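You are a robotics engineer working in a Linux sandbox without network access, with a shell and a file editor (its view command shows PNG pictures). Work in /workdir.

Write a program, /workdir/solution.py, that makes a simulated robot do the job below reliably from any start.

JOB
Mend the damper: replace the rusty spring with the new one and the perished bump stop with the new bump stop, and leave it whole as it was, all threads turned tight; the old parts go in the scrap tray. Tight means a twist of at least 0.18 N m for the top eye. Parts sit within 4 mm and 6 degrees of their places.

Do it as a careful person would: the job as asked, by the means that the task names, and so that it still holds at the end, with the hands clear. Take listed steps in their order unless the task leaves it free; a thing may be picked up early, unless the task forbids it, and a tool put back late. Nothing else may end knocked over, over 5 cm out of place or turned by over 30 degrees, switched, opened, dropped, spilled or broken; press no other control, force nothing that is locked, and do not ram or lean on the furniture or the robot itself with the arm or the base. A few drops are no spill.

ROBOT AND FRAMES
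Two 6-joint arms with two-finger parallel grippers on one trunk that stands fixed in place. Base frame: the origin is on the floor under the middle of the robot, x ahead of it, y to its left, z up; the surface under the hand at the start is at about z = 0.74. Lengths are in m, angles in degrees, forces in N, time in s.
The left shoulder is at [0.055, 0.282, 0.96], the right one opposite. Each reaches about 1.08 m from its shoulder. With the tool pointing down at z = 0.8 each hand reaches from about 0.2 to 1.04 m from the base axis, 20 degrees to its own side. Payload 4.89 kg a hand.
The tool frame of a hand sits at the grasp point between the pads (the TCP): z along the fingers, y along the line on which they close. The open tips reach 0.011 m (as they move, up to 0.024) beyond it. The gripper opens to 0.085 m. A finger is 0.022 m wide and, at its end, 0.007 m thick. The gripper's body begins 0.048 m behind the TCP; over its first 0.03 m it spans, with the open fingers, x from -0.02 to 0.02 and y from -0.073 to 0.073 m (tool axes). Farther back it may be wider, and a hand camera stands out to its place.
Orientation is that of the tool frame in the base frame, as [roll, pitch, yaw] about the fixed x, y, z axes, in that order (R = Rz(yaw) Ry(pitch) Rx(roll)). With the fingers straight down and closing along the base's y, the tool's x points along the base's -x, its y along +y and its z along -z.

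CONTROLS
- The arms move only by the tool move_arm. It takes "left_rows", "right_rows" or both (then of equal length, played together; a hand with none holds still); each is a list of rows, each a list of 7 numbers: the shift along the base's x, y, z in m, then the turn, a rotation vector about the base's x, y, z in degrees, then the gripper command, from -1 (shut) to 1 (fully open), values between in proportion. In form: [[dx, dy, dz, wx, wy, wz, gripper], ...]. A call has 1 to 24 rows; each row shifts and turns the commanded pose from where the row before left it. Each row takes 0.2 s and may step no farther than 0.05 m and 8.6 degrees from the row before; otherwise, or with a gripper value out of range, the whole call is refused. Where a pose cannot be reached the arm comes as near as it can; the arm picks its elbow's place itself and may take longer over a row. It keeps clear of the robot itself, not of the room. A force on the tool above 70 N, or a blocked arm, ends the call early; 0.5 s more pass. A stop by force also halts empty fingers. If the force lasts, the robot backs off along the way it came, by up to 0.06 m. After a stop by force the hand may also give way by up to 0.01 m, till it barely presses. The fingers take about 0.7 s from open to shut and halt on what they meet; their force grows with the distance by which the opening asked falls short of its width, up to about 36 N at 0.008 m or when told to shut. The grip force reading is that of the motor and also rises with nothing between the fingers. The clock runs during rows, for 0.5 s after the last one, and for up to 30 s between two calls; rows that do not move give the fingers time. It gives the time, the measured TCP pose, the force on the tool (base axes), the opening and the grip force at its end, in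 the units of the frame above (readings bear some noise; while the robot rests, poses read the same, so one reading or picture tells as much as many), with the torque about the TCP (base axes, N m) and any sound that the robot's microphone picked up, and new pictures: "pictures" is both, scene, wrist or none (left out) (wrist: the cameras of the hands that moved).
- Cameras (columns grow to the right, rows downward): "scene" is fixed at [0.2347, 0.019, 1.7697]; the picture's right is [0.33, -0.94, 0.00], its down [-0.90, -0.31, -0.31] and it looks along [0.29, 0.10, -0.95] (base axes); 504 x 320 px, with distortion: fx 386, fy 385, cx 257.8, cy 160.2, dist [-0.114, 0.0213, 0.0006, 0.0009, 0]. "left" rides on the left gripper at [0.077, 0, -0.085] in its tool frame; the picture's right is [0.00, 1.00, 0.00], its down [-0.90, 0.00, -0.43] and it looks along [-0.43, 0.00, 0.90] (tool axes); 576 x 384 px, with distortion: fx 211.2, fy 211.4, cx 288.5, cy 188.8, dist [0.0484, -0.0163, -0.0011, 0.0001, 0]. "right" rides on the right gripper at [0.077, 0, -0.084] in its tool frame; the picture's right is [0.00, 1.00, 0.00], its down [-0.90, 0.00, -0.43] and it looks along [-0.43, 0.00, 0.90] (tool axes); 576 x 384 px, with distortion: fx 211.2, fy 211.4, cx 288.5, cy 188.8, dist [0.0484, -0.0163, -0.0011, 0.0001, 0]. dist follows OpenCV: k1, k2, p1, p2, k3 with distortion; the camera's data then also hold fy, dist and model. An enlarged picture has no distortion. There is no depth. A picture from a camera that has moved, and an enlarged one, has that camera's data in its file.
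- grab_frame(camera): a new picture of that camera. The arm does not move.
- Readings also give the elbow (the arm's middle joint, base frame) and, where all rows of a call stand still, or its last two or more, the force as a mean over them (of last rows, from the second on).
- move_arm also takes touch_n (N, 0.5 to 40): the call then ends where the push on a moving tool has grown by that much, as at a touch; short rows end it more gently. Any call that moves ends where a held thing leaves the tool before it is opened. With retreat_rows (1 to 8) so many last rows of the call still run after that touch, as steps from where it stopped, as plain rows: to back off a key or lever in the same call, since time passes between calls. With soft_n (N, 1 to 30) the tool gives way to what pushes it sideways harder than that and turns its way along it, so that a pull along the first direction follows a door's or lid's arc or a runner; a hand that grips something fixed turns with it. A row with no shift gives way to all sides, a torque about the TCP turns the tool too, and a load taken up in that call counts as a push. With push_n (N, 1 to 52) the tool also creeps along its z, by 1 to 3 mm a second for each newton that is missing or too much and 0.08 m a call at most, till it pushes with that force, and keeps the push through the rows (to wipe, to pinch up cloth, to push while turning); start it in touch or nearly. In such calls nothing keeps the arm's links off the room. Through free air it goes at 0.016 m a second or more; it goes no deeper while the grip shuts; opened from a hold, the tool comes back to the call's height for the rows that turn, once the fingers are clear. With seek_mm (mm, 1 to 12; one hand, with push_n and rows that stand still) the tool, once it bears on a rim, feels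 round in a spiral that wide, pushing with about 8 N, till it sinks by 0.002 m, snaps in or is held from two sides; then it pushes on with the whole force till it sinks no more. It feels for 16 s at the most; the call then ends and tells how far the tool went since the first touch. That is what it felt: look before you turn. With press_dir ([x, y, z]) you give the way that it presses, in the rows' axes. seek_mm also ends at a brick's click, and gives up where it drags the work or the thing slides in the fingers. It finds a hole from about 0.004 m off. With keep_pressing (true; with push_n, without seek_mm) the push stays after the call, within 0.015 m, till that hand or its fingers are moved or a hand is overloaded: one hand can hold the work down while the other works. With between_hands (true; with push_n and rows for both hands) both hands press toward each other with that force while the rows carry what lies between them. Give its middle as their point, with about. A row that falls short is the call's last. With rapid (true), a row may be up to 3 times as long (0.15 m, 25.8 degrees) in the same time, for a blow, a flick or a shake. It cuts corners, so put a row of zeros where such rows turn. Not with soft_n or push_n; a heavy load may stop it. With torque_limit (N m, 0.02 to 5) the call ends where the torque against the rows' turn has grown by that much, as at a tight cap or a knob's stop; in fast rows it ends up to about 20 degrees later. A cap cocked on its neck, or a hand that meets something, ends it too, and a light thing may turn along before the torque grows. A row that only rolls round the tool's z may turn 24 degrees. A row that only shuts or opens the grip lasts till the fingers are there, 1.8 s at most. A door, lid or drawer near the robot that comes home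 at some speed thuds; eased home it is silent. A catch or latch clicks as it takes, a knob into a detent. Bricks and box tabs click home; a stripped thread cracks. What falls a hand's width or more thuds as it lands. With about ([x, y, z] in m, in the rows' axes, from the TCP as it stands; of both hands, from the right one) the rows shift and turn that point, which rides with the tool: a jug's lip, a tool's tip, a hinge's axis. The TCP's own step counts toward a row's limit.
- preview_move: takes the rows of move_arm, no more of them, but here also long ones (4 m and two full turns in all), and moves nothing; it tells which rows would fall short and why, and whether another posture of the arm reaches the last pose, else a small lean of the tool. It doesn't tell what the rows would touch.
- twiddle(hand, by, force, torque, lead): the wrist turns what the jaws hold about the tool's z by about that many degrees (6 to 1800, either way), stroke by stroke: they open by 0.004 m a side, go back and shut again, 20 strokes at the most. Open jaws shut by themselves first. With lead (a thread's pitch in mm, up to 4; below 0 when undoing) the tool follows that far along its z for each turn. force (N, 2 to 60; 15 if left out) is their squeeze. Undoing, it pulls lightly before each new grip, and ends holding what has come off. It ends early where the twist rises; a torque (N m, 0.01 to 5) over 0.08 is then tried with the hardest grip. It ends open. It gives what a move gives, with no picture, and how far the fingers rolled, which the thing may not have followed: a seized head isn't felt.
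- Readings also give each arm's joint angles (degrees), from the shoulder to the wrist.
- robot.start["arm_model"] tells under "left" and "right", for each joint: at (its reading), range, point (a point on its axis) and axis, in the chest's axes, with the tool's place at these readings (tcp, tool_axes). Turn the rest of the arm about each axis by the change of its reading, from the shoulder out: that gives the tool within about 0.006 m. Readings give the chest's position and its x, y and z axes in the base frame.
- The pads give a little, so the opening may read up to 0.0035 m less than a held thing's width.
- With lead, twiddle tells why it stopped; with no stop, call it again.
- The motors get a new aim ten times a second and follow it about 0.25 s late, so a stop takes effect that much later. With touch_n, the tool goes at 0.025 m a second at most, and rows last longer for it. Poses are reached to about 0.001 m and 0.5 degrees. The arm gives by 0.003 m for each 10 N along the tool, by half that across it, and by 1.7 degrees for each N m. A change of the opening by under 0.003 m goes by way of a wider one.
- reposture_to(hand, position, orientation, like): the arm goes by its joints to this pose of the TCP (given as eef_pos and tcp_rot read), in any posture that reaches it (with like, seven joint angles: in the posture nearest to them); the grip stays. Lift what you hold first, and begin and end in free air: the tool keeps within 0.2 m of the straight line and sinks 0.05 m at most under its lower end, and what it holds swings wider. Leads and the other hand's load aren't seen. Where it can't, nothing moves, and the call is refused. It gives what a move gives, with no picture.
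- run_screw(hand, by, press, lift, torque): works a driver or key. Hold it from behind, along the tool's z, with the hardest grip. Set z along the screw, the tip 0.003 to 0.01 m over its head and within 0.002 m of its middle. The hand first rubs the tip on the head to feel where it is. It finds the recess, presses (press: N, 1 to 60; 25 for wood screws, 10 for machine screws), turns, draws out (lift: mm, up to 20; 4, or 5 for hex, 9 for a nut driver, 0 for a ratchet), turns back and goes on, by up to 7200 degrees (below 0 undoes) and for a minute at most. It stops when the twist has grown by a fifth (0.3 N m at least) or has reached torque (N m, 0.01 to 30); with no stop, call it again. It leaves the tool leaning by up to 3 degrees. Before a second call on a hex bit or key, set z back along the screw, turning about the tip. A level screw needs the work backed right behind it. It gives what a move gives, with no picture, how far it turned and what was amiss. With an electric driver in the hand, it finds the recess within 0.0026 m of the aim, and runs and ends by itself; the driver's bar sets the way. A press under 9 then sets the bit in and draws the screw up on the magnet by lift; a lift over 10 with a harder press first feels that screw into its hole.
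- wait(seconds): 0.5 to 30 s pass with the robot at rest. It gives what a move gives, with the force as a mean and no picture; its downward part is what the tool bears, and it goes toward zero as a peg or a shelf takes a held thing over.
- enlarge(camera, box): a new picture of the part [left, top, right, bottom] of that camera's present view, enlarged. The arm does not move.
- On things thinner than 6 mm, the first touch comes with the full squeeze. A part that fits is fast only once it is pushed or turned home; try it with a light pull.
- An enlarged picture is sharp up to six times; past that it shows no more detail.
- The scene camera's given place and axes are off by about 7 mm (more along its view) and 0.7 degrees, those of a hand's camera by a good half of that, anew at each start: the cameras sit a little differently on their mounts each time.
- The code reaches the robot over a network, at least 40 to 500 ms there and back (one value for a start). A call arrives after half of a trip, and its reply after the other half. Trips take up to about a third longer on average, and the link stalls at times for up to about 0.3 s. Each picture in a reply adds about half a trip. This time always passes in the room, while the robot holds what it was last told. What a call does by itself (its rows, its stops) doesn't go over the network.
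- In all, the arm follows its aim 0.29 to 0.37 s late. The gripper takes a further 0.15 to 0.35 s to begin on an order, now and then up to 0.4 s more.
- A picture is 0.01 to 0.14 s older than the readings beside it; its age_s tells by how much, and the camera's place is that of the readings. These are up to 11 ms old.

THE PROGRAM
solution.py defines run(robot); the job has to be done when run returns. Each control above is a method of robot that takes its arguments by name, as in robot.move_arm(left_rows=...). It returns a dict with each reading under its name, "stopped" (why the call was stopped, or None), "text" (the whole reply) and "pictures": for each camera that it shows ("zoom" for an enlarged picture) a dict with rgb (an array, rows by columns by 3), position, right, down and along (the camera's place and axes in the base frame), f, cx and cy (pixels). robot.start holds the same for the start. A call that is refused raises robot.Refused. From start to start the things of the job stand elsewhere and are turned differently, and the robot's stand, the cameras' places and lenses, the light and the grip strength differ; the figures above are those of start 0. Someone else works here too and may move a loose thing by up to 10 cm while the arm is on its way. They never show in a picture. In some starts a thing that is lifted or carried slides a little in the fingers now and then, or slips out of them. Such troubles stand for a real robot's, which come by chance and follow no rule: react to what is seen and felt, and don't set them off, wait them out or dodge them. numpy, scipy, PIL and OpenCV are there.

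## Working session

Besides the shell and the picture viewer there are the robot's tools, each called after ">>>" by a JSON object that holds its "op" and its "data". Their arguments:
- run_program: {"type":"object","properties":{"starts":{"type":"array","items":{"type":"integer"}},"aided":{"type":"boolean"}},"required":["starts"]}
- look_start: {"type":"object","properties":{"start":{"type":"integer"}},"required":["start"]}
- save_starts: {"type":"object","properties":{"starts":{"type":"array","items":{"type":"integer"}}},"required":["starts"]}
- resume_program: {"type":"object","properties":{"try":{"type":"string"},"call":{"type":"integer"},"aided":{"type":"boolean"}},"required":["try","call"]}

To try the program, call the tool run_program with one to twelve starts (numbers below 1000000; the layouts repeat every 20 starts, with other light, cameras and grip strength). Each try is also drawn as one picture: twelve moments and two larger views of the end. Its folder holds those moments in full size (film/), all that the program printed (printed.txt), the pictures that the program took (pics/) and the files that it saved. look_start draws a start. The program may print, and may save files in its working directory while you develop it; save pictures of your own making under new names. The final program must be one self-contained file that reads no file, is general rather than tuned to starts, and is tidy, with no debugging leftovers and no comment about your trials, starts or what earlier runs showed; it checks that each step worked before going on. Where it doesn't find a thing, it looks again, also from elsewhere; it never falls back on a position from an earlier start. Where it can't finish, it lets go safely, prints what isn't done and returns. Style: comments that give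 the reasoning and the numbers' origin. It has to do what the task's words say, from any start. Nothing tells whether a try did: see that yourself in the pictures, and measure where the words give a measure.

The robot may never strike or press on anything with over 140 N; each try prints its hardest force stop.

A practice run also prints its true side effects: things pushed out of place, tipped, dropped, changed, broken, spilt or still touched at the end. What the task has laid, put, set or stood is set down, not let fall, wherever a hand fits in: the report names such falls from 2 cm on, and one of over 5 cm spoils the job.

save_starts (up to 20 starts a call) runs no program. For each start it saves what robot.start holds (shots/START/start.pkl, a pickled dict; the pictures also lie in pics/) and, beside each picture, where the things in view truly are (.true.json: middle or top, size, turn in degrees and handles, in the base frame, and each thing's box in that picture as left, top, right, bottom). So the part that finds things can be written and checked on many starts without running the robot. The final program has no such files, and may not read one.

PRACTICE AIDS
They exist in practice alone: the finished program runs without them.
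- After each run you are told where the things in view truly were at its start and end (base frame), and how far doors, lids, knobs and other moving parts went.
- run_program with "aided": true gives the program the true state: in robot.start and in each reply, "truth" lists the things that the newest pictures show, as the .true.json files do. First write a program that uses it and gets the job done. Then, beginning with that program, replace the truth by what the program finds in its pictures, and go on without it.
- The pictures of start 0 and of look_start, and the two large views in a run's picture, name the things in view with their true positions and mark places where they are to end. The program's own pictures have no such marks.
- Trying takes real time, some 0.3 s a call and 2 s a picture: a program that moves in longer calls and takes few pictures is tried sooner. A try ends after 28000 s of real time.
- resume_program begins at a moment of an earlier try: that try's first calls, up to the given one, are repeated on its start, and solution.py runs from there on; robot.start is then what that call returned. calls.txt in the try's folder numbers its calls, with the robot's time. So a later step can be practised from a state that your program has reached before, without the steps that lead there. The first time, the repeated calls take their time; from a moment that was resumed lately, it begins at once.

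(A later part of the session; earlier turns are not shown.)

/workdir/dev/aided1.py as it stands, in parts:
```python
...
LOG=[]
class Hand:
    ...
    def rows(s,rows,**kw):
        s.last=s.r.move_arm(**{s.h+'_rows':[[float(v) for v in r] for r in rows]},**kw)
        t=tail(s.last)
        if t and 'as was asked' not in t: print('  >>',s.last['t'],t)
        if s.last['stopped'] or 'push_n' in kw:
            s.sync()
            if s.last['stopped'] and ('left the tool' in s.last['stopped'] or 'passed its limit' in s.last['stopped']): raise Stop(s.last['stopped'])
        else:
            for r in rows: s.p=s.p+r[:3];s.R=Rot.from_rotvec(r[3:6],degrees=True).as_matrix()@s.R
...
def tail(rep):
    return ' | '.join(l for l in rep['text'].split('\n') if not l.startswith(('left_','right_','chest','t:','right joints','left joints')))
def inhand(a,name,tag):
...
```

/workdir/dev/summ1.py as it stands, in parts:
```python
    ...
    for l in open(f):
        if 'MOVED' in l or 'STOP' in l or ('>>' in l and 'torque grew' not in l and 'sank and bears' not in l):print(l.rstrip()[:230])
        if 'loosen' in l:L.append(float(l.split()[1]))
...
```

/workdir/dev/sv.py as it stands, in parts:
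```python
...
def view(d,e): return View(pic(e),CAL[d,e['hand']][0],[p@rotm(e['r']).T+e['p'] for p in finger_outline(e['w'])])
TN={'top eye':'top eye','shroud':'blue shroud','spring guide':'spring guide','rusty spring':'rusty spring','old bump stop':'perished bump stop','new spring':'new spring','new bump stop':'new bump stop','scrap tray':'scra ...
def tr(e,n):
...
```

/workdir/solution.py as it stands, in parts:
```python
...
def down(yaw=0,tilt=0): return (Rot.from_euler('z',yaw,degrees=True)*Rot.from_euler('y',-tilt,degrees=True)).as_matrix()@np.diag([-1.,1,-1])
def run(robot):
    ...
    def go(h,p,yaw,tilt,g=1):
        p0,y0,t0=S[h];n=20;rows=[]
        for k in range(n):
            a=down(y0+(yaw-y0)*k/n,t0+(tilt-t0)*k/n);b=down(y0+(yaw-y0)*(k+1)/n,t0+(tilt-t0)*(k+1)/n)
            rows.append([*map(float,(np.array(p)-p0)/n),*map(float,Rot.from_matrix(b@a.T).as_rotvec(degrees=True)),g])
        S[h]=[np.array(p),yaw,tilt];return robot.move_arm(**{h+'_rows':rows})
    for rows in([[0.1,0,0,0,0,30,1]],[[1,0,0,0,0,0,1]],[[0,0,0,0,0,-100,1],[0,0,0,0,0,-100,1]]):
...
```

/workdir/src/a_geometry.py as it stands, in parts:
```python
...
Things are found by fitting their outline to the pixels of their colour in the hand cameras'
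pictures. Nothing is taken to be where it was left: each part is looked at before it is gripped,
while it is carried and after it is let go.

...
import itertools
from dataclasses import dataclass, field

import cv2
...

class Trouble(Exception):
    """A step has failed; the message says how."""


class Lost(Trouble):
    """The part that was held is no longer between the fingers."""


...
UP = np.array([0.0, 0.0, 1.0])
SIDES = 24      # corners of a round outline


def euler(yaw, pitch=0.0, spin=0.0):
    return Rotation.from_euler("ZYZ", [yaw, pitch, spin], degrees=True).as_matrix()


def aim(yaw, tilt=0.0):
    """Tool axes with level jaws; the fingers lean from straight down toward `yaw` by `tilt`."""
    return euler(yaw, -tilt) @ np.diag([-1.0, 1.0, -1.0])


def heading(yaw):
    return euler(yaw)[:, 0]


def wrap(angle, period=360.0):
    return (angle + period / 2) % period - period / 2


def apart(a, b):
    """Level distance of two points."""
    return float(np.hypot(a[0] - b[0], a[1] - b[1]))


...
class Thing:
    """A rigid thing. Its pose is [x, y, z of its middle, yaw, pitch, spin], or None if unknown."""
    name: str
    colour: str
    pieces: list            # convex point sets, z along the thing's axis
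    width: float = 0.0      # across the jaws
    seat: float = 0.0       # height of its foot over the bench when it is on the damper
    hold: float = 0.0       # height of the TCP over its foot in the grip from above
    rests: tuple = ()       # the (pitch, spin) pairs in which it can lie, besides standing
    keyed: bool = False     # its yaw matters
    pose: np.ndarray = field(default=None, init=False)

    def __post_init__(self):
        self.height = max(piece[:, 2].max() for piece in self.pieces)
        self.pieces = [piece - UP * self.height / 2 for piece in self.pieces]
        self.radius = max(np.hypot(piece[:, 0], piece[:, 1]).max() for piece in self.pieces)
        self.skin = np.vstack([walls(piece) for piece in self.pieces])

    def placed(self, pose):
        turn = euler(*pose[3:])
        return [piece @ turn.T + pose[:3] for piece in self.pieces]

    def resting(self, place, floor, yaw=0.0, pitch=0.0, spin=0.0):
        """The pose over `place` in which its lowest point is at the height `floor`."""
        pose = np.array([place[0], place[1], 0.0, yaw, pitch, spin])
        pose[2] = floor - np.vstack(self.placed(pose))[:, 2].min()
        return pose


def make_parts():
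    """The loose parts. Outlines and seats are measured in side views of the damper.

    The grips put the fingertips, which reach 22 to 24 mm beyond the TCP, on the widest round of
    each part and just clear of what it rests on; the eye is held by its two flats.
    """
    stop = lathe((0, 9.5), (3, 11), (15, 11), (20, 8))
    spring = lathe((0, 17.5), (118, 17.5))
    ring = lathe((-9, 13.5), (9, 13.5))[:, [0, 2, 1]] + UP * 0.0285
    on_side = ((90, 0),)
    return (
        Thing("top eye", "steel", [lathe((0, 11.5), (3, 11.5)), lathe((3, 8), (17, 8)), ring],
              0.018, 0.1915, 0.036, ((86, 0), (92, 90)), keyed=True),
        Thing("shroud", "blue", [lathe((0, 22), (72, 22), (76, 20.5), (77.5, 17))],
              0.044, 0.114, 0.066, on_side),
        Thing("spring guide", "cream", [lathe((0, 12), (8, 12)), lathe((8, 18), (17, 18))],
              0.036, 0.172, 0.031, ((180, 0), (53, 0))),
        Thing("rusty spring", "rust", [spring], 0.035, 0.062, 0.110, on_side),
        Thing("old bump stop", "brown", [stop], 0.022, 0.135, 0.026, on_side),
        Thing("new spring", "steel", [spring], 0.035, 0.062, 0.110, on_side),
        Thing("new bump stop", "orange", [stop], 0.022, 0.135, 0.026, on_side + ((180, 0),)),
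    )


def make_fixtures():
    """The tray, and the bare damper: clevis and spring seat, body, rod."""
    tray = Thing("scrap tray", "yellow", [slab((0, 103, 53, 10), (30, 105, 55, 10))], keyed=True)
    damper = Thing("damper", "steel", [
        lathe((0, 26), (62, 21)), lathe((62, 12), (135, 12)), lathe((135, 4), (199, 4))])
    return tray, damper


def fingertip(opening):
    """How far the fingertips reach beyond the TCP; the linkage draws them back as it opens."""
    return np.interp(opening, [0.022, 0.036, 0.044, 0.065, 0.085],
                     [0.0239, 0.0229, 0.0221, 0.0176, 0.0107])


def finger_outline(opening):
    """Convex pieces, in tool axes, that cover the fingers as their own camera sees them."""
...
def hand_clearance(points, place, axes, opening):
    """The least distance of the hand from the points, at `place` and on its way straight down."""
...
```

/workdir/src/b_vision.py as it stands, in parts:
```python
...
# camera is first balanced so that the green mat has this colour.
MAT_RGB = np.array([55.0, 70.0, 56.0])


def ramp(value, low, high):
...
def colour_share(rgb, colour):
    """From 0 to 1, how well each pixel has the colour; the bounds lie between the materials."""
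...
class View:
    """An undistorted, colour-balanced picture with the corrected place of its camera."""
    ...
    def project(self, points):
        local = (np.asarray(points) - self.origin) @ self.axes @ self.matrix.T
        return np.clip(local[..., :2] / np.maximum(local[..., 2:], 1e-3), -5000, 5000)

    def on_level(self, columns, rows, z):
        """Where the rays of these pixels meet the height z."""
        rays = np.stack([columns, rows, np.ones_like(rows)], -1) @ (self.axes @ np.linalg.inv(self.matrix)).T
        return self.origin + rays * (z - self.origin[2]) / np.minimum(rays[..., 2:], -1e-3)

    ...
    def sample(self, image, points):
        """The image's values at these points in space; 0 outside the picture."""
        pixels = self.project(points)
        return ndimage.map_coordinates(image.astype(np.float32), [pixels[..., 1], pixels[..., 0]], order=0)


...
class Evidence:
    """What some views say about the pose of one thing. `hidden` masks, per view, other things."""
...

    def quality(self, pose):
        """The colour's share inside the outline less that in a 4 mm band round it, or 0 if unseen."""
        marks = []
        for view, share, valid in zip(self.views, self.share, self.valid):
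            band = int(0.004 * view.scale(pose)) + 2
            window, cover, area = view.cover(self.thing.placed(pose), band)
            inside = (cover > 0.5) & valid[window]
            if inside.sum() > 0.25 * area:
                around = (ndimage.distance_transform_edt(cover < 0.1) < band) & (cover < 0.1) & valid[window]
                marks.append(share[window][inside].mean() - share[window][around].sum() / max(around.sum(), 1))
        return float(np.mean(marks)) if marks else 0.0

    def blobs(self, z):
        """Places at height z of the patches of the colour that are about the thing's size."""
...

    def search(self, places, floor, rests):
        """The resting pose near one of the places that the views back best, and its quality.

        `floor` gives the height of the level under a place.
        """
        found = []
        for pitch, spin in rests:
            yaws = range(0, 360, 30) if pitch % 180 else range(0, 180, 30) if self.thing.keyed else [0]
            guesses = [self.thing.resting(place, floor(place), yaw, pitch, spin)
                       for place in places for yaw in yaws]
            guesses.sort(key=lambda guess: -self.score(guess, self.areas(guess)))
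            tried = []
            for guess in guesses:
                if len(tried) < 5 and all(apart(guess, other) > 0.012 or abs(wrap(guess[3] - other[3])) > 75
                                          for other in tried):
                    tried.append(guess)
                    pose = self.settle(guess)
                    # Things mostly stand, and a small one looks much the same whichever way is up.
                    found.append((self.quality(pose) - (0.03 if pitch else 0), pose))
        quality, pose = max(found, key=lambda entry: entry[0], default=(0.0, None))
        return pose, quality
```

View /workdir/pics/t8.png

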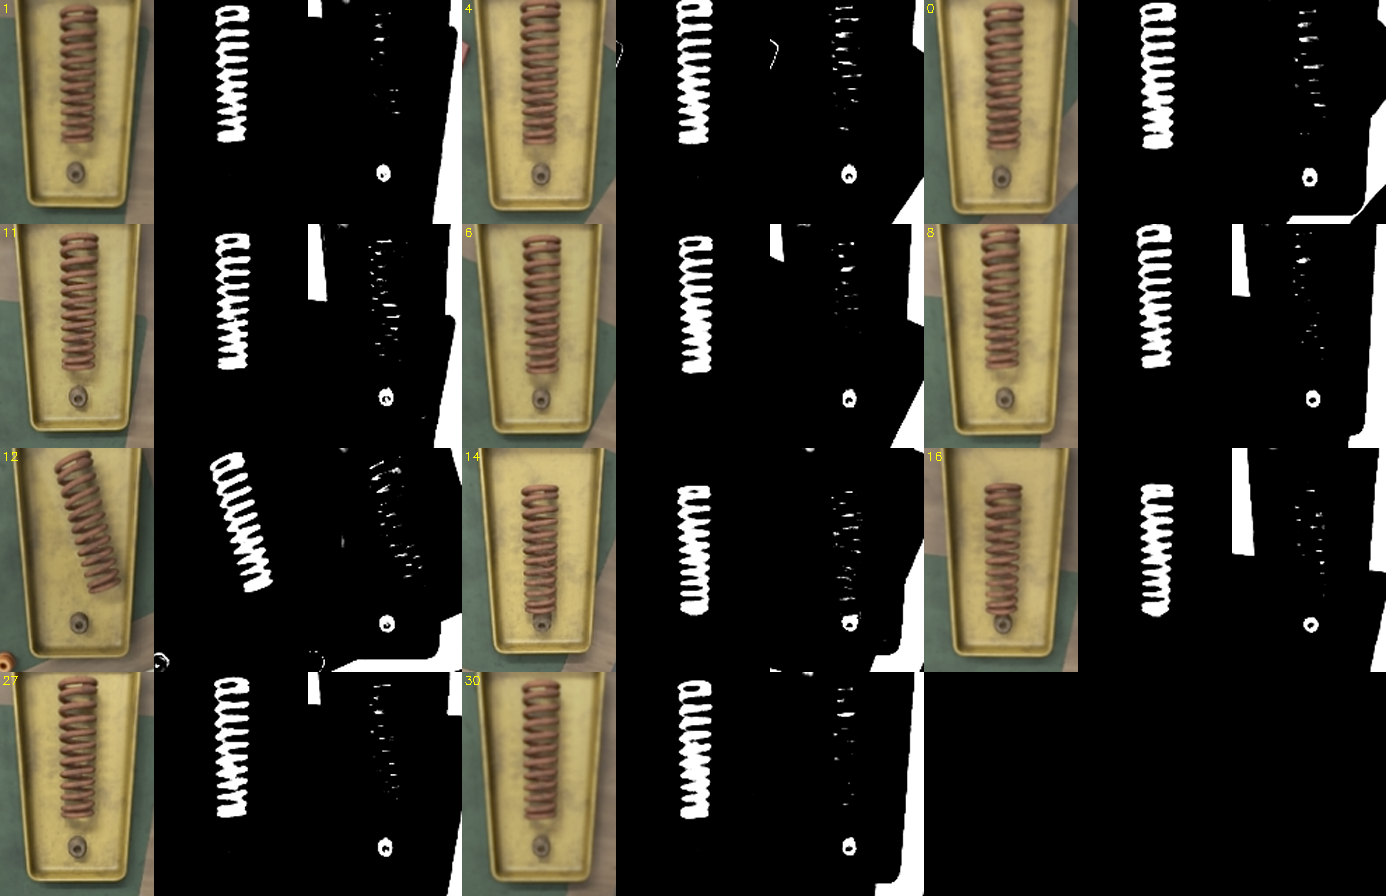

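```bash
cd /workdir && python - <<'E'
import re
a=open('src/a_geometry.py').read()
a=a.replace("""Nothing is taken to be where it was left: each part is looked at before it is gripped,
while it is carried and after it is let go.""","""Nothing is taken to be where it was left: each part is looked at before it is gripped,
and looked at or felt after it is let go.""")
open('src/a_geometry.py','w').write(a)

b=open('src/b_vision.py').read()
b=b.replace('''    def quality(self, pose):
        """The colour's share inside the outline less that in a 4 mm band round it, or 0 if unseen."""''','''    def quality(self, pose, unseen=0.0):
        """The colour's share inside the outline less that in a 4 mm band round it."""''')
b=b.replace("return float(np.mean(marks)) if marks else 0.0","return float(np.mean(marks)) if marks else unseen")
b=b.replace('''    def search(self, places, floor, rests):
        """The resting pose near one of the places that the views back best, and its quality.

        `floor` gives the height of the level under a place.
        """
        found = []
        for pitch, spin in rests:''','''    def search(self, places, floor, rests=()):
        """The resting poses near the places that the views bear out, each with its quality.

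        `floor` gives the height of the level under a place; `rests` are tried besides standing.
        """
        found = []
        for pitch, spin in ((0, 0), *rests):''')
b=b.replace('''                    found.append((self.quality(pose) - (0.03 if pitch else 0), pose))
        quality, pose = max(found, key=lambda entry: entry[0], default=(0.0, None))
        return pose, quality
''','''                    found.append((pose, self.quality(pose) - (0.03 if pitch else 0)))
        return sorted((entry for entry in found if entry[1] > SEEN), key=lambda entry: -entry[1])
''')
b=b.replace('''MAT_RGB = np.array([55.0, 70.0, 56.0])
''','''MAT_RGB = np.array([55.0, 70.0, 56.0])
SEEN = 0.45     # least quality of a true fit: those reach 0.6 to 0.95, chance ones under 0.35
''')
open('src/b_vision.py','w').write(b)
E
cat > src/c_hand.py <<'E'
# --------------------------------------------------------------------------------------------
# One hand
# --------------------------------------------------------------------------------------------

PINCH = 0.014       # the middle of the pads' hold lies this far beyond the TCP
STEEPEST = -60      # tilted farther, the hand's body would meet the bench before a short part does


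@dataclass
class Grip:
    """A pose of the hand at a part, with the opening in which it comes or leaves."""
    place: np.ndarray
    yaw: float
    tilt: float
    opening: float
    cost: float = 0.0       # the clearance that is worth giving up for a more convenient grip
    down_tilt: float = 0.0  # the tilt at which the part is to be set down again
    plain: bool = True      # from straight above on a standing part, as the rod needs it

    @property
    def axes(self):
        return aim(self.yaw, self.tilt)


class Load:
    """A part as it sits in the fingers."""

    def __init__(self, part, grip):
        self.part, self.grip = part, grip
        self.pieces = [(piece - grip.place) @ grip.axes for piece in part.placed(part.pose)]
        self.middle = (part.pose[:3] - grip.place) @ grip.axes

    def release(self, spot, floor, yaw, cost=0.0):
        """The grip in which its middle is over `spot` and it rests at the height `floor`."""
        axes = aim(yaw, self.grip.down_tilt)
        place = np.r_[spot[:2] - axes[:2] @ self.middle, floor - (np.vstack(self.pieces) @ axes[2]).min()]
        return Grip(place, yaw, self.grip.down_tilt, self.grip.opening - 0.006, cost)


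class Hand:
    """Moves are planned from the last reading, so small errors of the arm do not add up."""

    def __init__(self, robot, side, cruise):
        self.robot, self.side, self.cruise = robot, side, cruise
        self.mirror = 1 if side == "right" else -1
        # The last joint's +-175 degrees leave these yaws anywhere over this part of the bench.
        self.least_yaw, self.most_yaw = sorted((-120 * self.mirror, 168 * self.mirror))
        self.mount = np.r_[np.zeros(6), np.ones(3)]
        self.axis = None        # the damper's axis as this arm reads it
        self.load = None
        self.note(robot.start)
        self.opening = self.width

    def note(self, reply):
        self.place = np.array(reply[self.side + "_eef_pos"])
        self.axes = Rotation.from_euler("xyz", reply[self.side + "_tcp_rot"], degrees=True).as_matrix()
        self.width = reply[self.side + "_grip_width"]
        self.twist = reply[self.side + "_torque"][2]
        middle = (self.least_yaw + self.most_yaw) / 2
        self.yaw = middle + wrap(np.degrees(np.arctan2(-self.axes[0, 1], self.axes[1, 1])) - middle)
        self.tilt = np.degrees(np.arctan2(self.axes[:, 2] @ heading(self.yaw), -self.axes[2, 2]))

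    def yaws(self, yaw=0.0, period=15):
        """The yaws within the wrist's range that differ from `yaw` by a multiple of `period`."""
        return np.arange(self.least_yaw + (yaw - self.least_yaw) % period, self.most_yaw, period)

    def with_jaws(self, rows):
        command = min(1.0, 2 * self.opening / 0.085 - 1)
        return {self.side + "_rows": [[*map(float, row), float(command)] for row in rows]}

    def play(self, rows, **options):
        """Run rows of shifts and turns. True if a touch or a torque limit ended them."""
        for first in range(0, len(rows), 24):
            reply = self.robot.move_arm(**self.with_jaws(rows[first:first + 24]), **options)
            self.note(reply)
            stopped = reply["stopped"] or ""
            # The pads give by up to 3.5 mm; more than that, and the part has gone.
            if self.load and ("left the tool" in stopped or self.width < self.load.part.width - 0.006):
                part, self.load = self.load.part, None
                raise Setback(f"the {part.name} slipped out of the fingers")
            if stopped and (not options or "passed its limit" in stopped):
                raise Setback(f"the {self.side} hand was stopped: {stopped}")
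            if stopped:
                return True
        return False

    def rows_through(self, poses, step, turn):
        """Rows from here through the poses (place, yaw, tilt), with the jaws level all the way."""
        rows, axes = [], self.axes
        poses = [np.r_[pose] for pose in ((self.place, self.yaw, self.tilt), *poses)]
        for start, end in zip(poses, poses[1:]):
            change = end - start
            count = int(max(np.linalg.norm(change[:3]) / step, np.linalg.norm(change[3:]) / turn)) + 1
            for pose in np.linspace(start, end, count + 1)[1:]:
                before, axes = axes, aim(*pose[3:])
                rows.append(np.r_[change[:3] / count, Rotation.from_matrix(axes @ before.T).as_rotvec(degrees=True)])
        return rows

    def route(self, place, yaw, tilt):
        """Up to the cruising height, across with the fingers down, and only there into the tilt."""
        here, there = np.r_[self.place[:2], self.cruise], np.r_[place[:2], self.cruise]
        return [(here, self.yaw, self.tilt), (here, self.yaw, 0), (there, yaw, 0), (there, yaw, tilt)]

    def go(self, place, yaw, tilt=0.0, by=()):
        """Move through free air; a last, still row lets the arm catch up."""
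        for poses in (by, ()):
            self.play(self.rows_through([*poses, (place, yaw, tilt)], 0.04, 7) + [np.zeros(6)])
            if np.linalg.norm(self.place - place) < 0.006 and np.hypot(self.yaw - yaw, self.tilt - tilt) < 3:
                return
        raise Setback(f"the {self.side} hand cannot reach {np.round(place, 3)}")

    def travel(self, place, yaw, tilt=0.0):
        """Go to the cruising height over a place."""
        *by, end = self.route(place, yaw, tilt)
        self.go(*end, by=by)

    def rest(self):
        """Beside the job, clear of the other arm."""
        self.travel([0.42, -0.36 * self.mirror], 0)

    def can_reach(self, grip):
        poses = self.route(grip.place, grip.yaw, grip.tilt) + [(grip.place, grip.yaw, grip.tilt)]
        rows = self.rows_through(poses, 0.2, 45)
        return "fall short" not in self.robot.preview_move(**self.with_jaws(rows))["text"]

    def settle(self, place, yaw, tilt=0.0):
        """Work off the arm's backlash; the gain under 1 keeps it from hunting."""
        for _ in range(3):
            turn = Rotation.from_matrix(aim(yaw, tilt) @ self.axes.T).as_rotvec(degrees=True)
            if np.abs(place - self.place).max() < 0.0005 and np.abs(turn).max() < 0.4:
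                return
            self.play([0.7 * np.r_[place - self.place, turn]])

    def to_height(self, z, step=0.04, **options):
        """Move straight up or down. True if a touch ended it."""
        count = int(abs(z - self.place[2]) / step) + 1
        return self.play([np.r_[UP * (z - self.place[2]) / count, 0, 0, 0]] * count, **options)

    def feel_to(self, z, force=3):
        """The same, slowly; 3 N is five times the noise of the force reading."""
        return self.to_height(z, 0.005, touch_n=force)

    def roll(self, angle, rise=0.0, step=22.5, **options):
        """Turn a hand that points down by `angle` of yaw. True if the torque limit ended it."""
        count = int(abs(angle) / step) + 1
        return self.play([np.r_[UP * rise, -self.axes[:, 2] * angle] / count] * count, **options)

    def seek(self):
        """Feel round for the hole with the part that bears on a rim."""
        self.play([np.zeros(6)] * 3, push_n=8, seek_mm=5)

    def jaws(self, opening):
        """Set the opening; 0 grips. Opening lets go of the load."""
        self.opening = opening
        if opening:
            self.load = None
        self.play([np.zeros(6)])

    def picture(self):
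        return self.robot.grab_frame(camera=self.side)["pictures"][self.side]

    def view(self, picture):
        in_front = finger_outline(self.width) + (self.load.pieces if self.load else [])
        return View(picture, self.mount, [piece @ self.axes.T + self.place for piece in in_front])

    def look(self):
        return self.view(self.picture())

    def look_closer(self, thing):
        """An enlarged view of the thing and 15 mm round it."""
        view = self.look()
        pixels = view.project(np.vstack(thing.placed(thing.pose)))
        size = np.array(view.seen.shape[::-1])
        reach = (np.ptp(pixels, axis=0) + 0.03 * view.scale(thing.pose)) / size
        half = size / 2 * np.clip(reach.max(), 1 / 6, 1)            # sharp up to six times
        middle = np.clip((pixels.min(0) + pixels.max(0)) / 2, half, size - half)
        box = [int(round(edge)) for edge in np.r_[middle - half, middle + half]]
        return self.view(self.robot.enlarge(camera=self.side, box=box)["pictures"]["zoom"])

    def look_round(self, place):
        """Two views of the bench round a place, from as near to it as this arm gets with ease."""
        middle = np.array([np.clip(place[0], 0.38, 0.72), self.mirror * np.clip(self.mirror * place[1], -0.36, 0.16), 0])
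        views = []
        for yaw in sorted((-45, 45), key=lambda yaw: abs(yaw - self.yaw)):
            self.travel(middle - 0.04 * heading(yaw), yaw)
            views.append(self.look())
        return views

    def grips_on(self, part, floor):
        """The ways to take a loose part. Any but a plain one means standing it up elsewhere first."""
        yaw, pitch, spin = part.pose[3:]
        pinch = part.pose[:3] + euler(yaw, pitch)[:, 2] * (part.hold - PINCH - part.height / 2)
        if pitch == 0:
            ways = [(turned, tilt, tilt) for turned in self.yaws(yaw * part.keyed, 90 if part.keyed else 15)
                    for tilt in (0, 15, -15, 30, -30, -45)]
        else:
            # Heading for its foot, the hand rights the part by tilting back. Heading for its top,
            # it can only lay it down again another way round.
            period = 30 if pitch == 180 else 360
            ways = [(turned, tilt, max(tilt - pitch, STEEPEST)) for turned in self.yaws(yaw + 180, period)
                    for tilt in (30, 15)]
            ways += [(turned, tilt, tilt) for turned in self.yaws(yaw, period) for tilt in (0, -30)]
        for turned, tilt, down_tilt in ways:
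            by_flats = not part.keyed or abs(wrap(turned - yaw - spin, 180)) < 45
            plain = pitch == 0 and tilt == 0 and by_flats
            axes = aim(turned, tilt)
            for room in (0.022, 0.012):
                opening = (part.width if by_flats else 2 * part.radius) + room
                place = pinch - PINCH * axes[:, 2]
                tips = fingertip(part.width) * -axes[2, 2] + 0.011 * abs(axes[2, 0])
                place[2] = max(place[2], floor + 0.003 + tips)
                left_over = abs(tilt - down_tilt - pitch)       # of the turn that would right it
                cost = (0 if plain else 0.01) + (0.022 - room) / 4 + 2e-5 * abs(turned - self.yaw) + 2e-4 * left_over
                yield Grip(place, turned, tilt, opening, cost, down_tilt, plain)


E
cat > src/d_bench.py <<'E'
# --------------------------------------------------------------------------------------------
# What is where
# --------------------------------------------------------------------------------------------

class Bench:
    """The things of the job with their poses, and the obstacles round them."""

    def __init__(self):
        self.z = 0.74       # as stated; set by touch before anything is gripped
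        self.parts = make_parts()
        self.tray, self.damper = make_fixtures()
        self.card = None    # its face as x = card @ (1, y, height over the bench)
        self.clutter, self.open_cells = np.zeros((0, 2)), None

    def known(self, but=None):
        return [thing for thing in (*self.parts, self.tray, self.damper)
                if thing.pose is not None and thing is not but]

    def seated(self, part, yaw=0.0):
        return part.resting(self.damper.pose, self.z + part.seat, yaw)

    def on_rod(self, part):
        return part.pose is not None and apart(part.pose, self.damper.pose) < 0.005

    def in_tray(self, place):
        if place is None or self.tray.pose is None:
            return False
        along, across, _ = np.r_[place[:2] - self.tray.pose[:2], 0] @ euler(self.tray.pose[3])
        return abs(along) < 0.102 and abs(across) < 0.052

    def floor(self, place):
        return self.z + (TRAY_FLOOR if self.in_tray(place) else 0.0)

    def behind_card(self, points):
        if self.card is None:
            return np.zeros(np.shape(points)[:-1], bool)
        return points[..., 0] > self.card[0] + self.card[1] * points[..., 1]

    def evidence(self, thing, views):
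        """The views' evidence on a thing, less the card and the other things, which may hide it or
        look like it. The tray does neither."""
        others = [piece for other in self.known(thing) if other is not self.tray
                  for piece in other.placed(other.pose)]

        def hidden(view):
            rows, columns = np.indices(view.seen.shape)
            return view.outline(others) | self.behind_card(view.on_level(columns, rows, self.z))

        return Evidence(thing, views, hidden)

    def search(self, thing, views, near, reach):
        """Look for a loose thing within reach of a place. True, and its pose is set, if it is found."""
        evidence = self.evidence(thing, views)
        heights = {thing.height / 2, thing.radius} if thing.rests else {thing.height / 2}
        places = [place for height in heights for place in evidence.blobs(self.z + height)
                  if apart(place, near) < reach]
        floor = (lambda place: self.z) if thing is self.tray else self.floor

        def rank(entry):
            """The nearer of two like things is the likelier; what lay there from the start isn't."""
            pose, quality = entry
            foreign = self.open_cells is not None and np.hypot(*(self.open_cells - pose[:2]).T).min() > 0.005
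            return quality - 0.5 * apart(pose, near) - 0.15 * foreign

        found = evidence.search(places, floor, thing.rests)
        if found:
            thing.pose = max(found, key=rank)[0]
        return bool(found)

    def refresh(self, views):
        """Follow the loose things that the views show to have been moved."""
        for thing in self.known(self.damper):
            if not self.on_rod(thing) and self.evidence(thing, views).quality(thing.pose, unseen=1.0) < SEEN:
                self.search(thing, views, thing.pose, MOVED)

    def is_still_there(self, thing, view, tolerance):
        evidence = self.evidence(thing, [view])
        pose = evidence.settle(thing.pose)
        return apart(pose, thing.pose) < tolerance and evidence.quality(pose, unseen=1.0) > SEEN

    def fit_card(self, points):
        """The plane through the calibration's points behind the damper."""
        x, y, z = (points - np.r_[self.damper.pose[:2], self.z]).T
        points = points[(x > 0.08) & (np.abs(y) < 0.25) & (z > 0.02) & (z < 0.3)]
        if len(points) > 50:
            terms = np.c_[np.ones(len(points)), points[:, 1], points[:, 2] - self.z]
            self.card = np.linalg.lstsq(terms, points[:, 0], rcond=None)[0]
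            for scale in (0.02, 0.003):
                self.card = least_squares(lambda card: terms @ card - points[:, 0], self.card,
                                          loss="cauchy", f_scale=scale).x

    def map_clutter(self, views):
        """Note the places that no view shows as bare bench and no loose thing accounts for."""
        steps = np.arange(-0.45, 0.45, 0.005)
        cells = np.stack(np.meshgrid(steps, steps, [0.0]), -1)[:, :, 0] + np.r_[self.damper.pose[:2], self.z]
        bare = np.any([view.sample(colour_share(view.rgb, "bare") * view.seen, cells) > 0.5 for view in views], 0)
        for thing in self.known(self.damper):
            if not self.on_rod(thing):
                outline = np.vstack(thing.placed(thing.pose))[:, :2].astype(np.float32)
                hull = cv2.convexHull(outline)
                near = np.hypot(*(cells - thing.pose[:3]).T[:2]).T < thing.radius + thing.height
                bare[near] |= [cv2.pointPolygonTest(hull, cell[:2], True) > -0.008 for cell in cells[near]]
        # Seams and the mats' edges are thinner than two cells; of the rest the rims are enough.
        blocked = ndimage.binary_opening(~bare, np.ones((2, 2)))
        self.clutter = cells[blocked & ~ndimage.binary_erosion(blocked)][:, :2]
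        self.open_cells = cells[~blocked][:, :2]

    def obstacles(self, but, around):
        """Points on everything within the hand's sweep round a place, except one thing."""
        groups = [thing.skin @ euler(*thing.pose[3:]).T + thing.pose[:3] for thing in self.known(but)]
        # The loose things of the neighbouring jobs are up to 35 mm high.
        groups += [np.c_[self.clutter, np.full(len(self.clutter), self.z + height)] for height in (0.008, 0.03)]
        if self.card is not None:
            y, z = (axis.ravel() for axis in np.meshgrid(around[1] + np.arange(-0.2, 0.2, 0.012),
                                                         np.arange(0, 0.27, 0.012)))
            groups.append(np.c_[self.card[0] + self.card[1] * y + self.card[2] * z, y, self.z + z])
        points = np.vstack(groups)
        return points[np.hypot(*(points[:, :2] - around[:2]).T) < 0.3]

    def free_spots(self, part, hand):
        """Four places to stand a part on this hand's side of the damper, the roomiest first."""
        spots = self.open_cells[::3]
        x, y = (spots - self.damper.pose[:2]).T
        spots = spots[(np.abs(x + 0.05) < 0.13) & (y * hand.mirror < 0.05) & (np.abs(y) < 0.28)]
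        spots = spots[[not self.in_tray(spot) for spot in spots]]
        points = self.obstacles(part, self.damper.pose[:2] - [0.05, 0.12 * hand.mirror])
        room = KDTree(points[:, :2]).query(spots)[0]
        # 0.09 of room lets the hand down at any yaw; beyond that, nearer is better.
        order = np.argsort(0.1 * np.hypot(*(spots - self.damper.pose[:2]).T) - np.minimum(room, 0.09))
        chosen = []
        for spot in spots[order]:
            if len(chosen) < 4 and all(apart(spot, other) > 0.05 for other in chosen):
                chosen.append(spot)
        return chosen

    def choose(self, hand, part, grips):
        """The most convenient of the grips with room for the hand and its load, and within reach."""
        grips = list(grips)
        points = self.obstacles(part, np.mean([grip.place for grip in grips], axis=0))

        def room(grip):
            near = points[np.hypot(*(points - grip.place)[:, :2].T) < 0.25]
            least = hand_clearance(near, grip.place, grip.axes, grip.opening)
            if hand.load:
                shadow = np.vstack(hand.load.pieces) @ grip.axes.T + grip.place
                shadow = (shadow + np.linspace(0, 1, 12)[:, None, None] * (shadow[::-1] - shadow)).reshape(-1, 3)
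                least = min(least, KDTree(shadow[:, :2]).query(near[:, :2])[0].min(initial=1) - 0.003)
            return least

        # 15 mm is all the room that is of use; under none, a guarded try is the last resort.
        scored = [(min(room(grip), 0.015), grip) for grip in grips]
        scored.sort(key=lambda entry: entry[1].cost - entry[0] + 0.05 * (entry[0] < 0.001))
        for least, grip in scored:
            if least > -0.004 and hand.can_reach(grip):
                return grip
        raise Setback(f"the {hand.side} hand has no room for the {part.name}")


E
python - <<'E'
a=open('/workdir/src/a_geometry.py').read()
a=a.replace('''class Trouble(Exception):
    """A step has failed; the message says how."""


class Lost(Trouble):
    """The part that was held is no longer between the fingers."""
''','''class Trouble(Exception):
    """The job cannot go on; the message says why."""


class Setback(Trouble):
    """A step has failed, but may be tried again."""
''')
a=a.replace('''SIDES = 24      # corners of a round outline
''','''SIDES = 24          # corners of a round outline
TRAY_FLOOR = 0.004  # over the bench
MOVED = 0.13        # someone may move a loose thing by 0.1, and it may topple
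''')
open('/workdir/src/a_geometry.py','w').write(a)
E
cat > src/e_job.py <<'E'
# --------------------------------------------------------------------------------------------
# The job
# --------------------------------------------------------------------------------------------

SLIDE = 0.03        # allowed for a part that has slid down in the fingers
LEAD = 0.00125      # of the eye's thread
TURNS = 4           # from the first bite of that thread to snug


class Job:
    def __init__(self, robot):
        self.bench = Bench()
        self.eye, self.shroud, self.guide, self.old_spring, self.old_stop, self.spring, self.stop = self.bench.parts
        # At this height a spring that has slid in the fingers still passes over the rod.
        cruise = self.bench.z + self.bench.damper.height + self.spring.hold + SLIDE + 0.011
        self.right, self.left = Hand(robot, "right", cruise), Hand(robot, "left", cruise)
        self.eye_yaw = None

    def steps(self):
        """The right arm does not reach the whole tray, so the left one does the scrapping."""
        right, left = self.right, self.left
        steps = [("find the damper and the parts", self.survey), ("unscrew the top eye", self.unscrew)]
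        steps += [(f"take off the {part.name}", partial(self.move, right, part, self.park))
                  for part in (self.eye, self.shroud, self.guide)]
        steps += [(f"lay the {part.name} in the tray", partial(self.move, left, part, self.scrap))
                  for part in (self.old_spring, self.old_stop)]
        steps += [(f"fit the {part.name}", partial(self.move, right, part, self.fit))
                  for part in (self.stop, self.spring, self.guide, self.shroud)]
        return steps + [("screw the top eye tight", partial(self.move, right, self.eye, self.screw_on)),
                        ("check the tray", self.check_tray)]

    # ---- Finding ----

    def survey(self):
        bench, right = self.bench, self.right
        self.left.rest()
        self.find_damper()
        for hand in (self.left, right):
            self.make_way(hand)
            views, points = self.calibrate(hand)
            self.measure_axis(hand)
        self.eye_yaw = self.eye.pose[3]
        top = self.feel_top(right, self.eye, 0, 0.02)
        if top is None:
            raise Trouble("the top eye is not where the pictures show it")
        bench.z += top
        self.place_stack(right.axis, self.eye_yaw)
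        bench.fit_card(points)
        for thing in (bench.tray, self.spring, self.stop):
            if not bench.search(thing, views, bench.damper.pose, 0.45):
                self.find(right, thing)
        bench.map_clutter(views)

    def place_stack(self, axis, eye_yaw):
        bench = self.bench
        bench.damper.pose = bench.damper.resting(axis, bench.z)
        for part in (self.eye, self.shroud, self.guide, self.old_spring, self.old_stop):
            part.pose = bench.seated(part, eye_yaw)

    def find_damper(self):
        """The shroud is the only blue thing at its height; the card's pictures fit one view at most."""
        floor, views = self.bench.z + self.shroud.seat, []
        for x in (0.5, 0.65, 0.38):
            for y in (-0.12, 0.08):
                self.right.travel([x, y], 0)
                views.append(self.right.look())
            evidence = Evidence(self.shroud, views)
            for pose, _ in evidence.search(list(evidence.blobs(floor + self.shroud.height / 2)), lambda _: floor):
                if sum(Evidence(self.shroud, [view]).quality(pose) > SEEN for view in views) > 1:
                    return self.place_stack(pose, 0.0)
        raise Trouble("the damper is not to be seen")

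    def calibrate(self, hand):
        """Six looks at the damper, turned about all three axes so that each error of the mount shows."""
        pictures, fingers = [], []
        hand.travel(self.bench.damper.pose, 0)
        for x, y, height, yaw, tilt in ((-0.04, 0, 0.39, 0, 0), (-0.06, 0.08, 0.31, -10, 20),
                                        (-0.04, 0.05, 0.32, -65, 0), (-0.05, 0, 0.31, 0, -18),
                                        (-0.04, -0.06, 0.32, 65, 0), (-0.06, -0.1, 0.31, 10, 20)):
            place = np.r_[self.bench.damper.pose[:2] + [x, y * hand.mirror], self.bench.z + height]
            hand.go(place, yaw * hand.mirror, tilt)
            pictures.append(hand.picture())
            fingers.append([piece @ hand.axes.T + hand.place for piece in finger_outline(hand.width)])
        hand.mount, points = calibrate(pictures)
        return [View(picture, hand.mount, pieces) for picture, pieces in zip(pictures, fingers)], points

    def measure_axis(self, hand):
        """Look straight down on the eye from opposite sides, which cancels what error the mount has
        left. Each arm does so for itself, since their readings differ by about 1 mm."""
        eye, poses = self.eye, []
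        for yaw in (-90 * hand.mirror, 90 * hand.mirror):
            place = eye.pose[:3] + 0.077 * heading(yaw)         # the camera is that far from the TCP
            hand.travel(place, yaw)
            hand.to_height(self.bench.z + 0.28)
            found = Evidence(eye, [hand.look_closer(eye)]).search([eye.pose], lambda _: self.bench.z + eye.seat)
            if not found:
                raise Trouble("the top eye is not to be seen")
            eye.pose = found[0][0]
            poses.append(eye.pose)
        hand.axis = (poses[0] + poses[1])[:2] / 2
        self.place_stack(hand.axis, poses[0][3] + wrap(poses[1][3] - poses[0][3], 180) / 2)

    def find(self, hand, thing, near=None):
        """Look for a loose thing round a place, then all over the bench. Its neighbours, which the
        hand has to keep clear of, are looked at as well."""
        bench = self.bench
        if near is not None:
            views = hand.look_round(near)
            bench.refresh(views)
            if bench.search(thing, views, near, MOVED):
                return
        thing.pose = None
        for shift in ((0, -0.15), (0, 0.15), (-0.2, 0.15), (-0.2, -0.15), (0, -0.35), (0, 0.35)):
            place = bench.damper.pose[:2] + shift
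            if bench.search(thing, hand.look_round(place), place, 0.25):
                return
        raise Trouble(f"the {thing.name} is not to be found")

    def examine(self, hand, part):
        """Correct a loose part's pose from close by. False if it isn't there."""
        evidence = self.bench.evidence(part, [hand.look_closer(part)])
        found = evidence.search([part.pose], self.bench.floor, part.rests)
        if not found or apart(found[0][0], part.pose) > 0.015:
            return False
        part.pose = found[0][0]
        return True

    def feel_top(self, hand, part, opening, reach):
        """How much higher than it should be the fingertips find the top of a part on the rod.
        None if there is nothing within reach of that height."""
        z = self.bench.z + part.seat + part.height + fingertip(opening)
        hand.to_height(max(hand.place[2], z + reach))
        hand.go(np.r_[hand.axis, hand.place[2]], hand.yaw)
        hand.jaws(opening)
        hand.to_height(z + reach)
        hand.settle(np.r_[hand.axis, z + reach], hand.yaw)
        excess = hand.place[2] - z if hand.feel_to(z - reach) else None
        hand.to_height(z + reach)
        return excess

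    # ---- Taking ----

    def make_way(self, hand):
        other = self.left if hand is self.right else self.right
        if not other.is_resting():
            other.rest()

    def move(self, hand, part, deliver):
        """Take a part from wherever it is and deliver it; after a setback, start from where it is then."""
        self.make_way(hand)
        for _ in range(10):
            try:
                if not hand.load:
                    self.take(hand, part)
                if deliver(hand, part):
                    return
            except Setback as setback:
                print(f"Trying again: {setback}.")
                if not hand.load:
                    hand.jaws(part.width + 0.016)
                hand.feel_to(hand.cruise, 15)
        raise Trouble(f"the {part.name} could not be put in its place")

    def take(self, hand, part):
        on_rod = self.bench.on_rod(part)
        grip = self.reach_to_rod(hand, part) if on_rod else self.reach_to_bench(hand, part)
        hand.jaws(0)
        if not part.width - 0.005 < hand.width < 2 * part.radius + 0.003:
            part.pose = None if on_rod else part.pose
            raise Setback(f"the fingers closed to {1000 * hand.width:.0f} mm on the {part.name}")
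        self.lift(hand, Load(part, grip))

    def lift(self, hand, load):
        part = load.part
        part.last, part.pose, hand.load = part.pose, None, load
        # Slowly until it is clear of the rod or of its neighbours; 15 N means that it has snagged.
        clear = self.bench.z + self.bench.damper.height + part.hold if self.bench.at_rod(part.last) else hand.place[2] + 0.04
        if all(hand.feel_to(clear, 15) for _ in range(3)):
            raise Trouble(f"the {part.name} is stuck")
        hand.to_height(hand.cruise)

    def reach_to_rod(self, hand, part):
        place = np.r_[hand.axis, part.pose[2] - part.height / 2 + part.hold]
        if part is self.old_spring:
            # From the robot's side, so that a quarter turn lays it flat. 83 mm above its foot, the
            # hand passes over the new spring on the bench.
            place[2] += 0.083 - part.hold
            grips = [Grip(place - 0.012 * aim(yaw, -65)[:, 2], yaw, -65, part.width + 0.02, down_tilt=25)
                     for yaw in (-165, -150, -135, -120)]
        else:
            grips = [Grip(place, yaw, 0, part.width + 0.02)
                     for yaw in sorted(hand.yaws(part.pose[3], 180 if part.keyed else 15), key=lambda yaw: abs(yaw - hand.yaw))]
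        grip = next((grip for grip in grips if hand.can_reach(grip)), None)
        if grip is None:
            raise Trouble(f"the {part.name} is out of reach")
        hand.opening = grip.opening
        hand.travel(grip.place, grip.yaw, grip.tilt)
        hand.go(np.r_[grip.place[:2], self.bench.z + self.bench.damper.height + 0.06], grip.yaw, grip.tilt)
        self.lower(hand, grip)
        part.pose[:2] = hand.axis
        return grip

    def reach_to_bench(self, hand, part):
        """Bring the open fingers round a loose part, which may be moved away at any moment."""
        bench = self.bench
        self.find(hand, part, part.last if part.pose is None else part.pose)
        for _ in range(4):
            grip = bench.choose(hand, part, hand.grips_on(part, bench.floor(part.pose)))
            if apart(grip.place, hand.place) > 0.015 or np.hypot(grip.yaw - hand.yaw, grip.tilt - hand.tilt) > 15 \
                    or hand.place[2] > hand.cruise - 0.02:
                hand.opening = grip.opening
                hand.travel(grip.place, grip.yaw, grip.tilt)
                top = np.vstack(part.placed(part.pose))[:, 2].max()
                self.lower(hand, replace(grip, place=np.r_[grip.place[:2], top + 0.06]))
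                if not self.examine(hand, part):
                    break
            else:
                hand.opening = grip.opening
                hand.go(np.r_[grip.place[:2], hand.place[2]], grip.yaw, grip.tilt)
                self.lower(hand, grip)
                if not bench.is_still_there(part, hand.look(), 0.004):
                    break
                return grip
        raise Setback(f"the {part.name} has been moved")

    def lower(self, hand, grip):
        """Straight down into a grip: fast while above everything that is loose, then by feel."""
        above = self.bench.z + self.spring.height + 0.035 + (hand.load.part.hold + SLIDE if hand.load else 0)
        if hand.place[2] > max(above, grip.place[2] + 0.06):
            hand.to_height(max(above, grip.place[2] + 0.06))
        hand.settle(np.r_[grip.place[:2], hand.place[2]], grip.yaw, grip.tilt)
        if hand.feel_to(grip.place[2]) and hand.place[2] > grip.place[2] + 0.002:
            raise Setback(f"the {hand.side} hand touched something {1000 * (hand.place[2] - grip.place[2]):.0f} mm too early")
        hand.settle(grip.place, grip.yaw, grip.tilt)

    # ---- Putting down ----

    def set_down(self, hand, part, grip, ready=lambda: True):
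        """Lower the load till it bears, let go, and see where it is."""
        hand.travel(grip.place, grip.yaw, grip.tilt)
        part.last = grip.place + grip.axes @ hand.load.middle
        self.lower(hand, replace(grip, place=grip.place + UP * SLIDE))
        if not hand.feel_to(grip.place[2] - 0.012, 2):
            raise Setback(f"the {part.name} found nothing to rest on")
        if not ready():
            raise Setback("the tray has been moved")
        hand.jaws(grip.opening)
        hand.to_height(hand.place[2] + 0.04, 0.01)
        self.find(hand, part, part.last)

    def park(self, hand, part):
        """Stand the load on a free spot."""
        bench, load = self.bench, hand.load
        bench.refresh(hand.look_round(bench.damper.pose[:2] - [0.05, 0.12 * hand.mirror]))
        # Tilted far back, the arm only reaches the bench from the robot's side.
        best_yaw = hand.mirror * (160 if load.grip.down_tilt < -45 else 90)
        self.set_down(hand, part, bench.choose(hand, part, (
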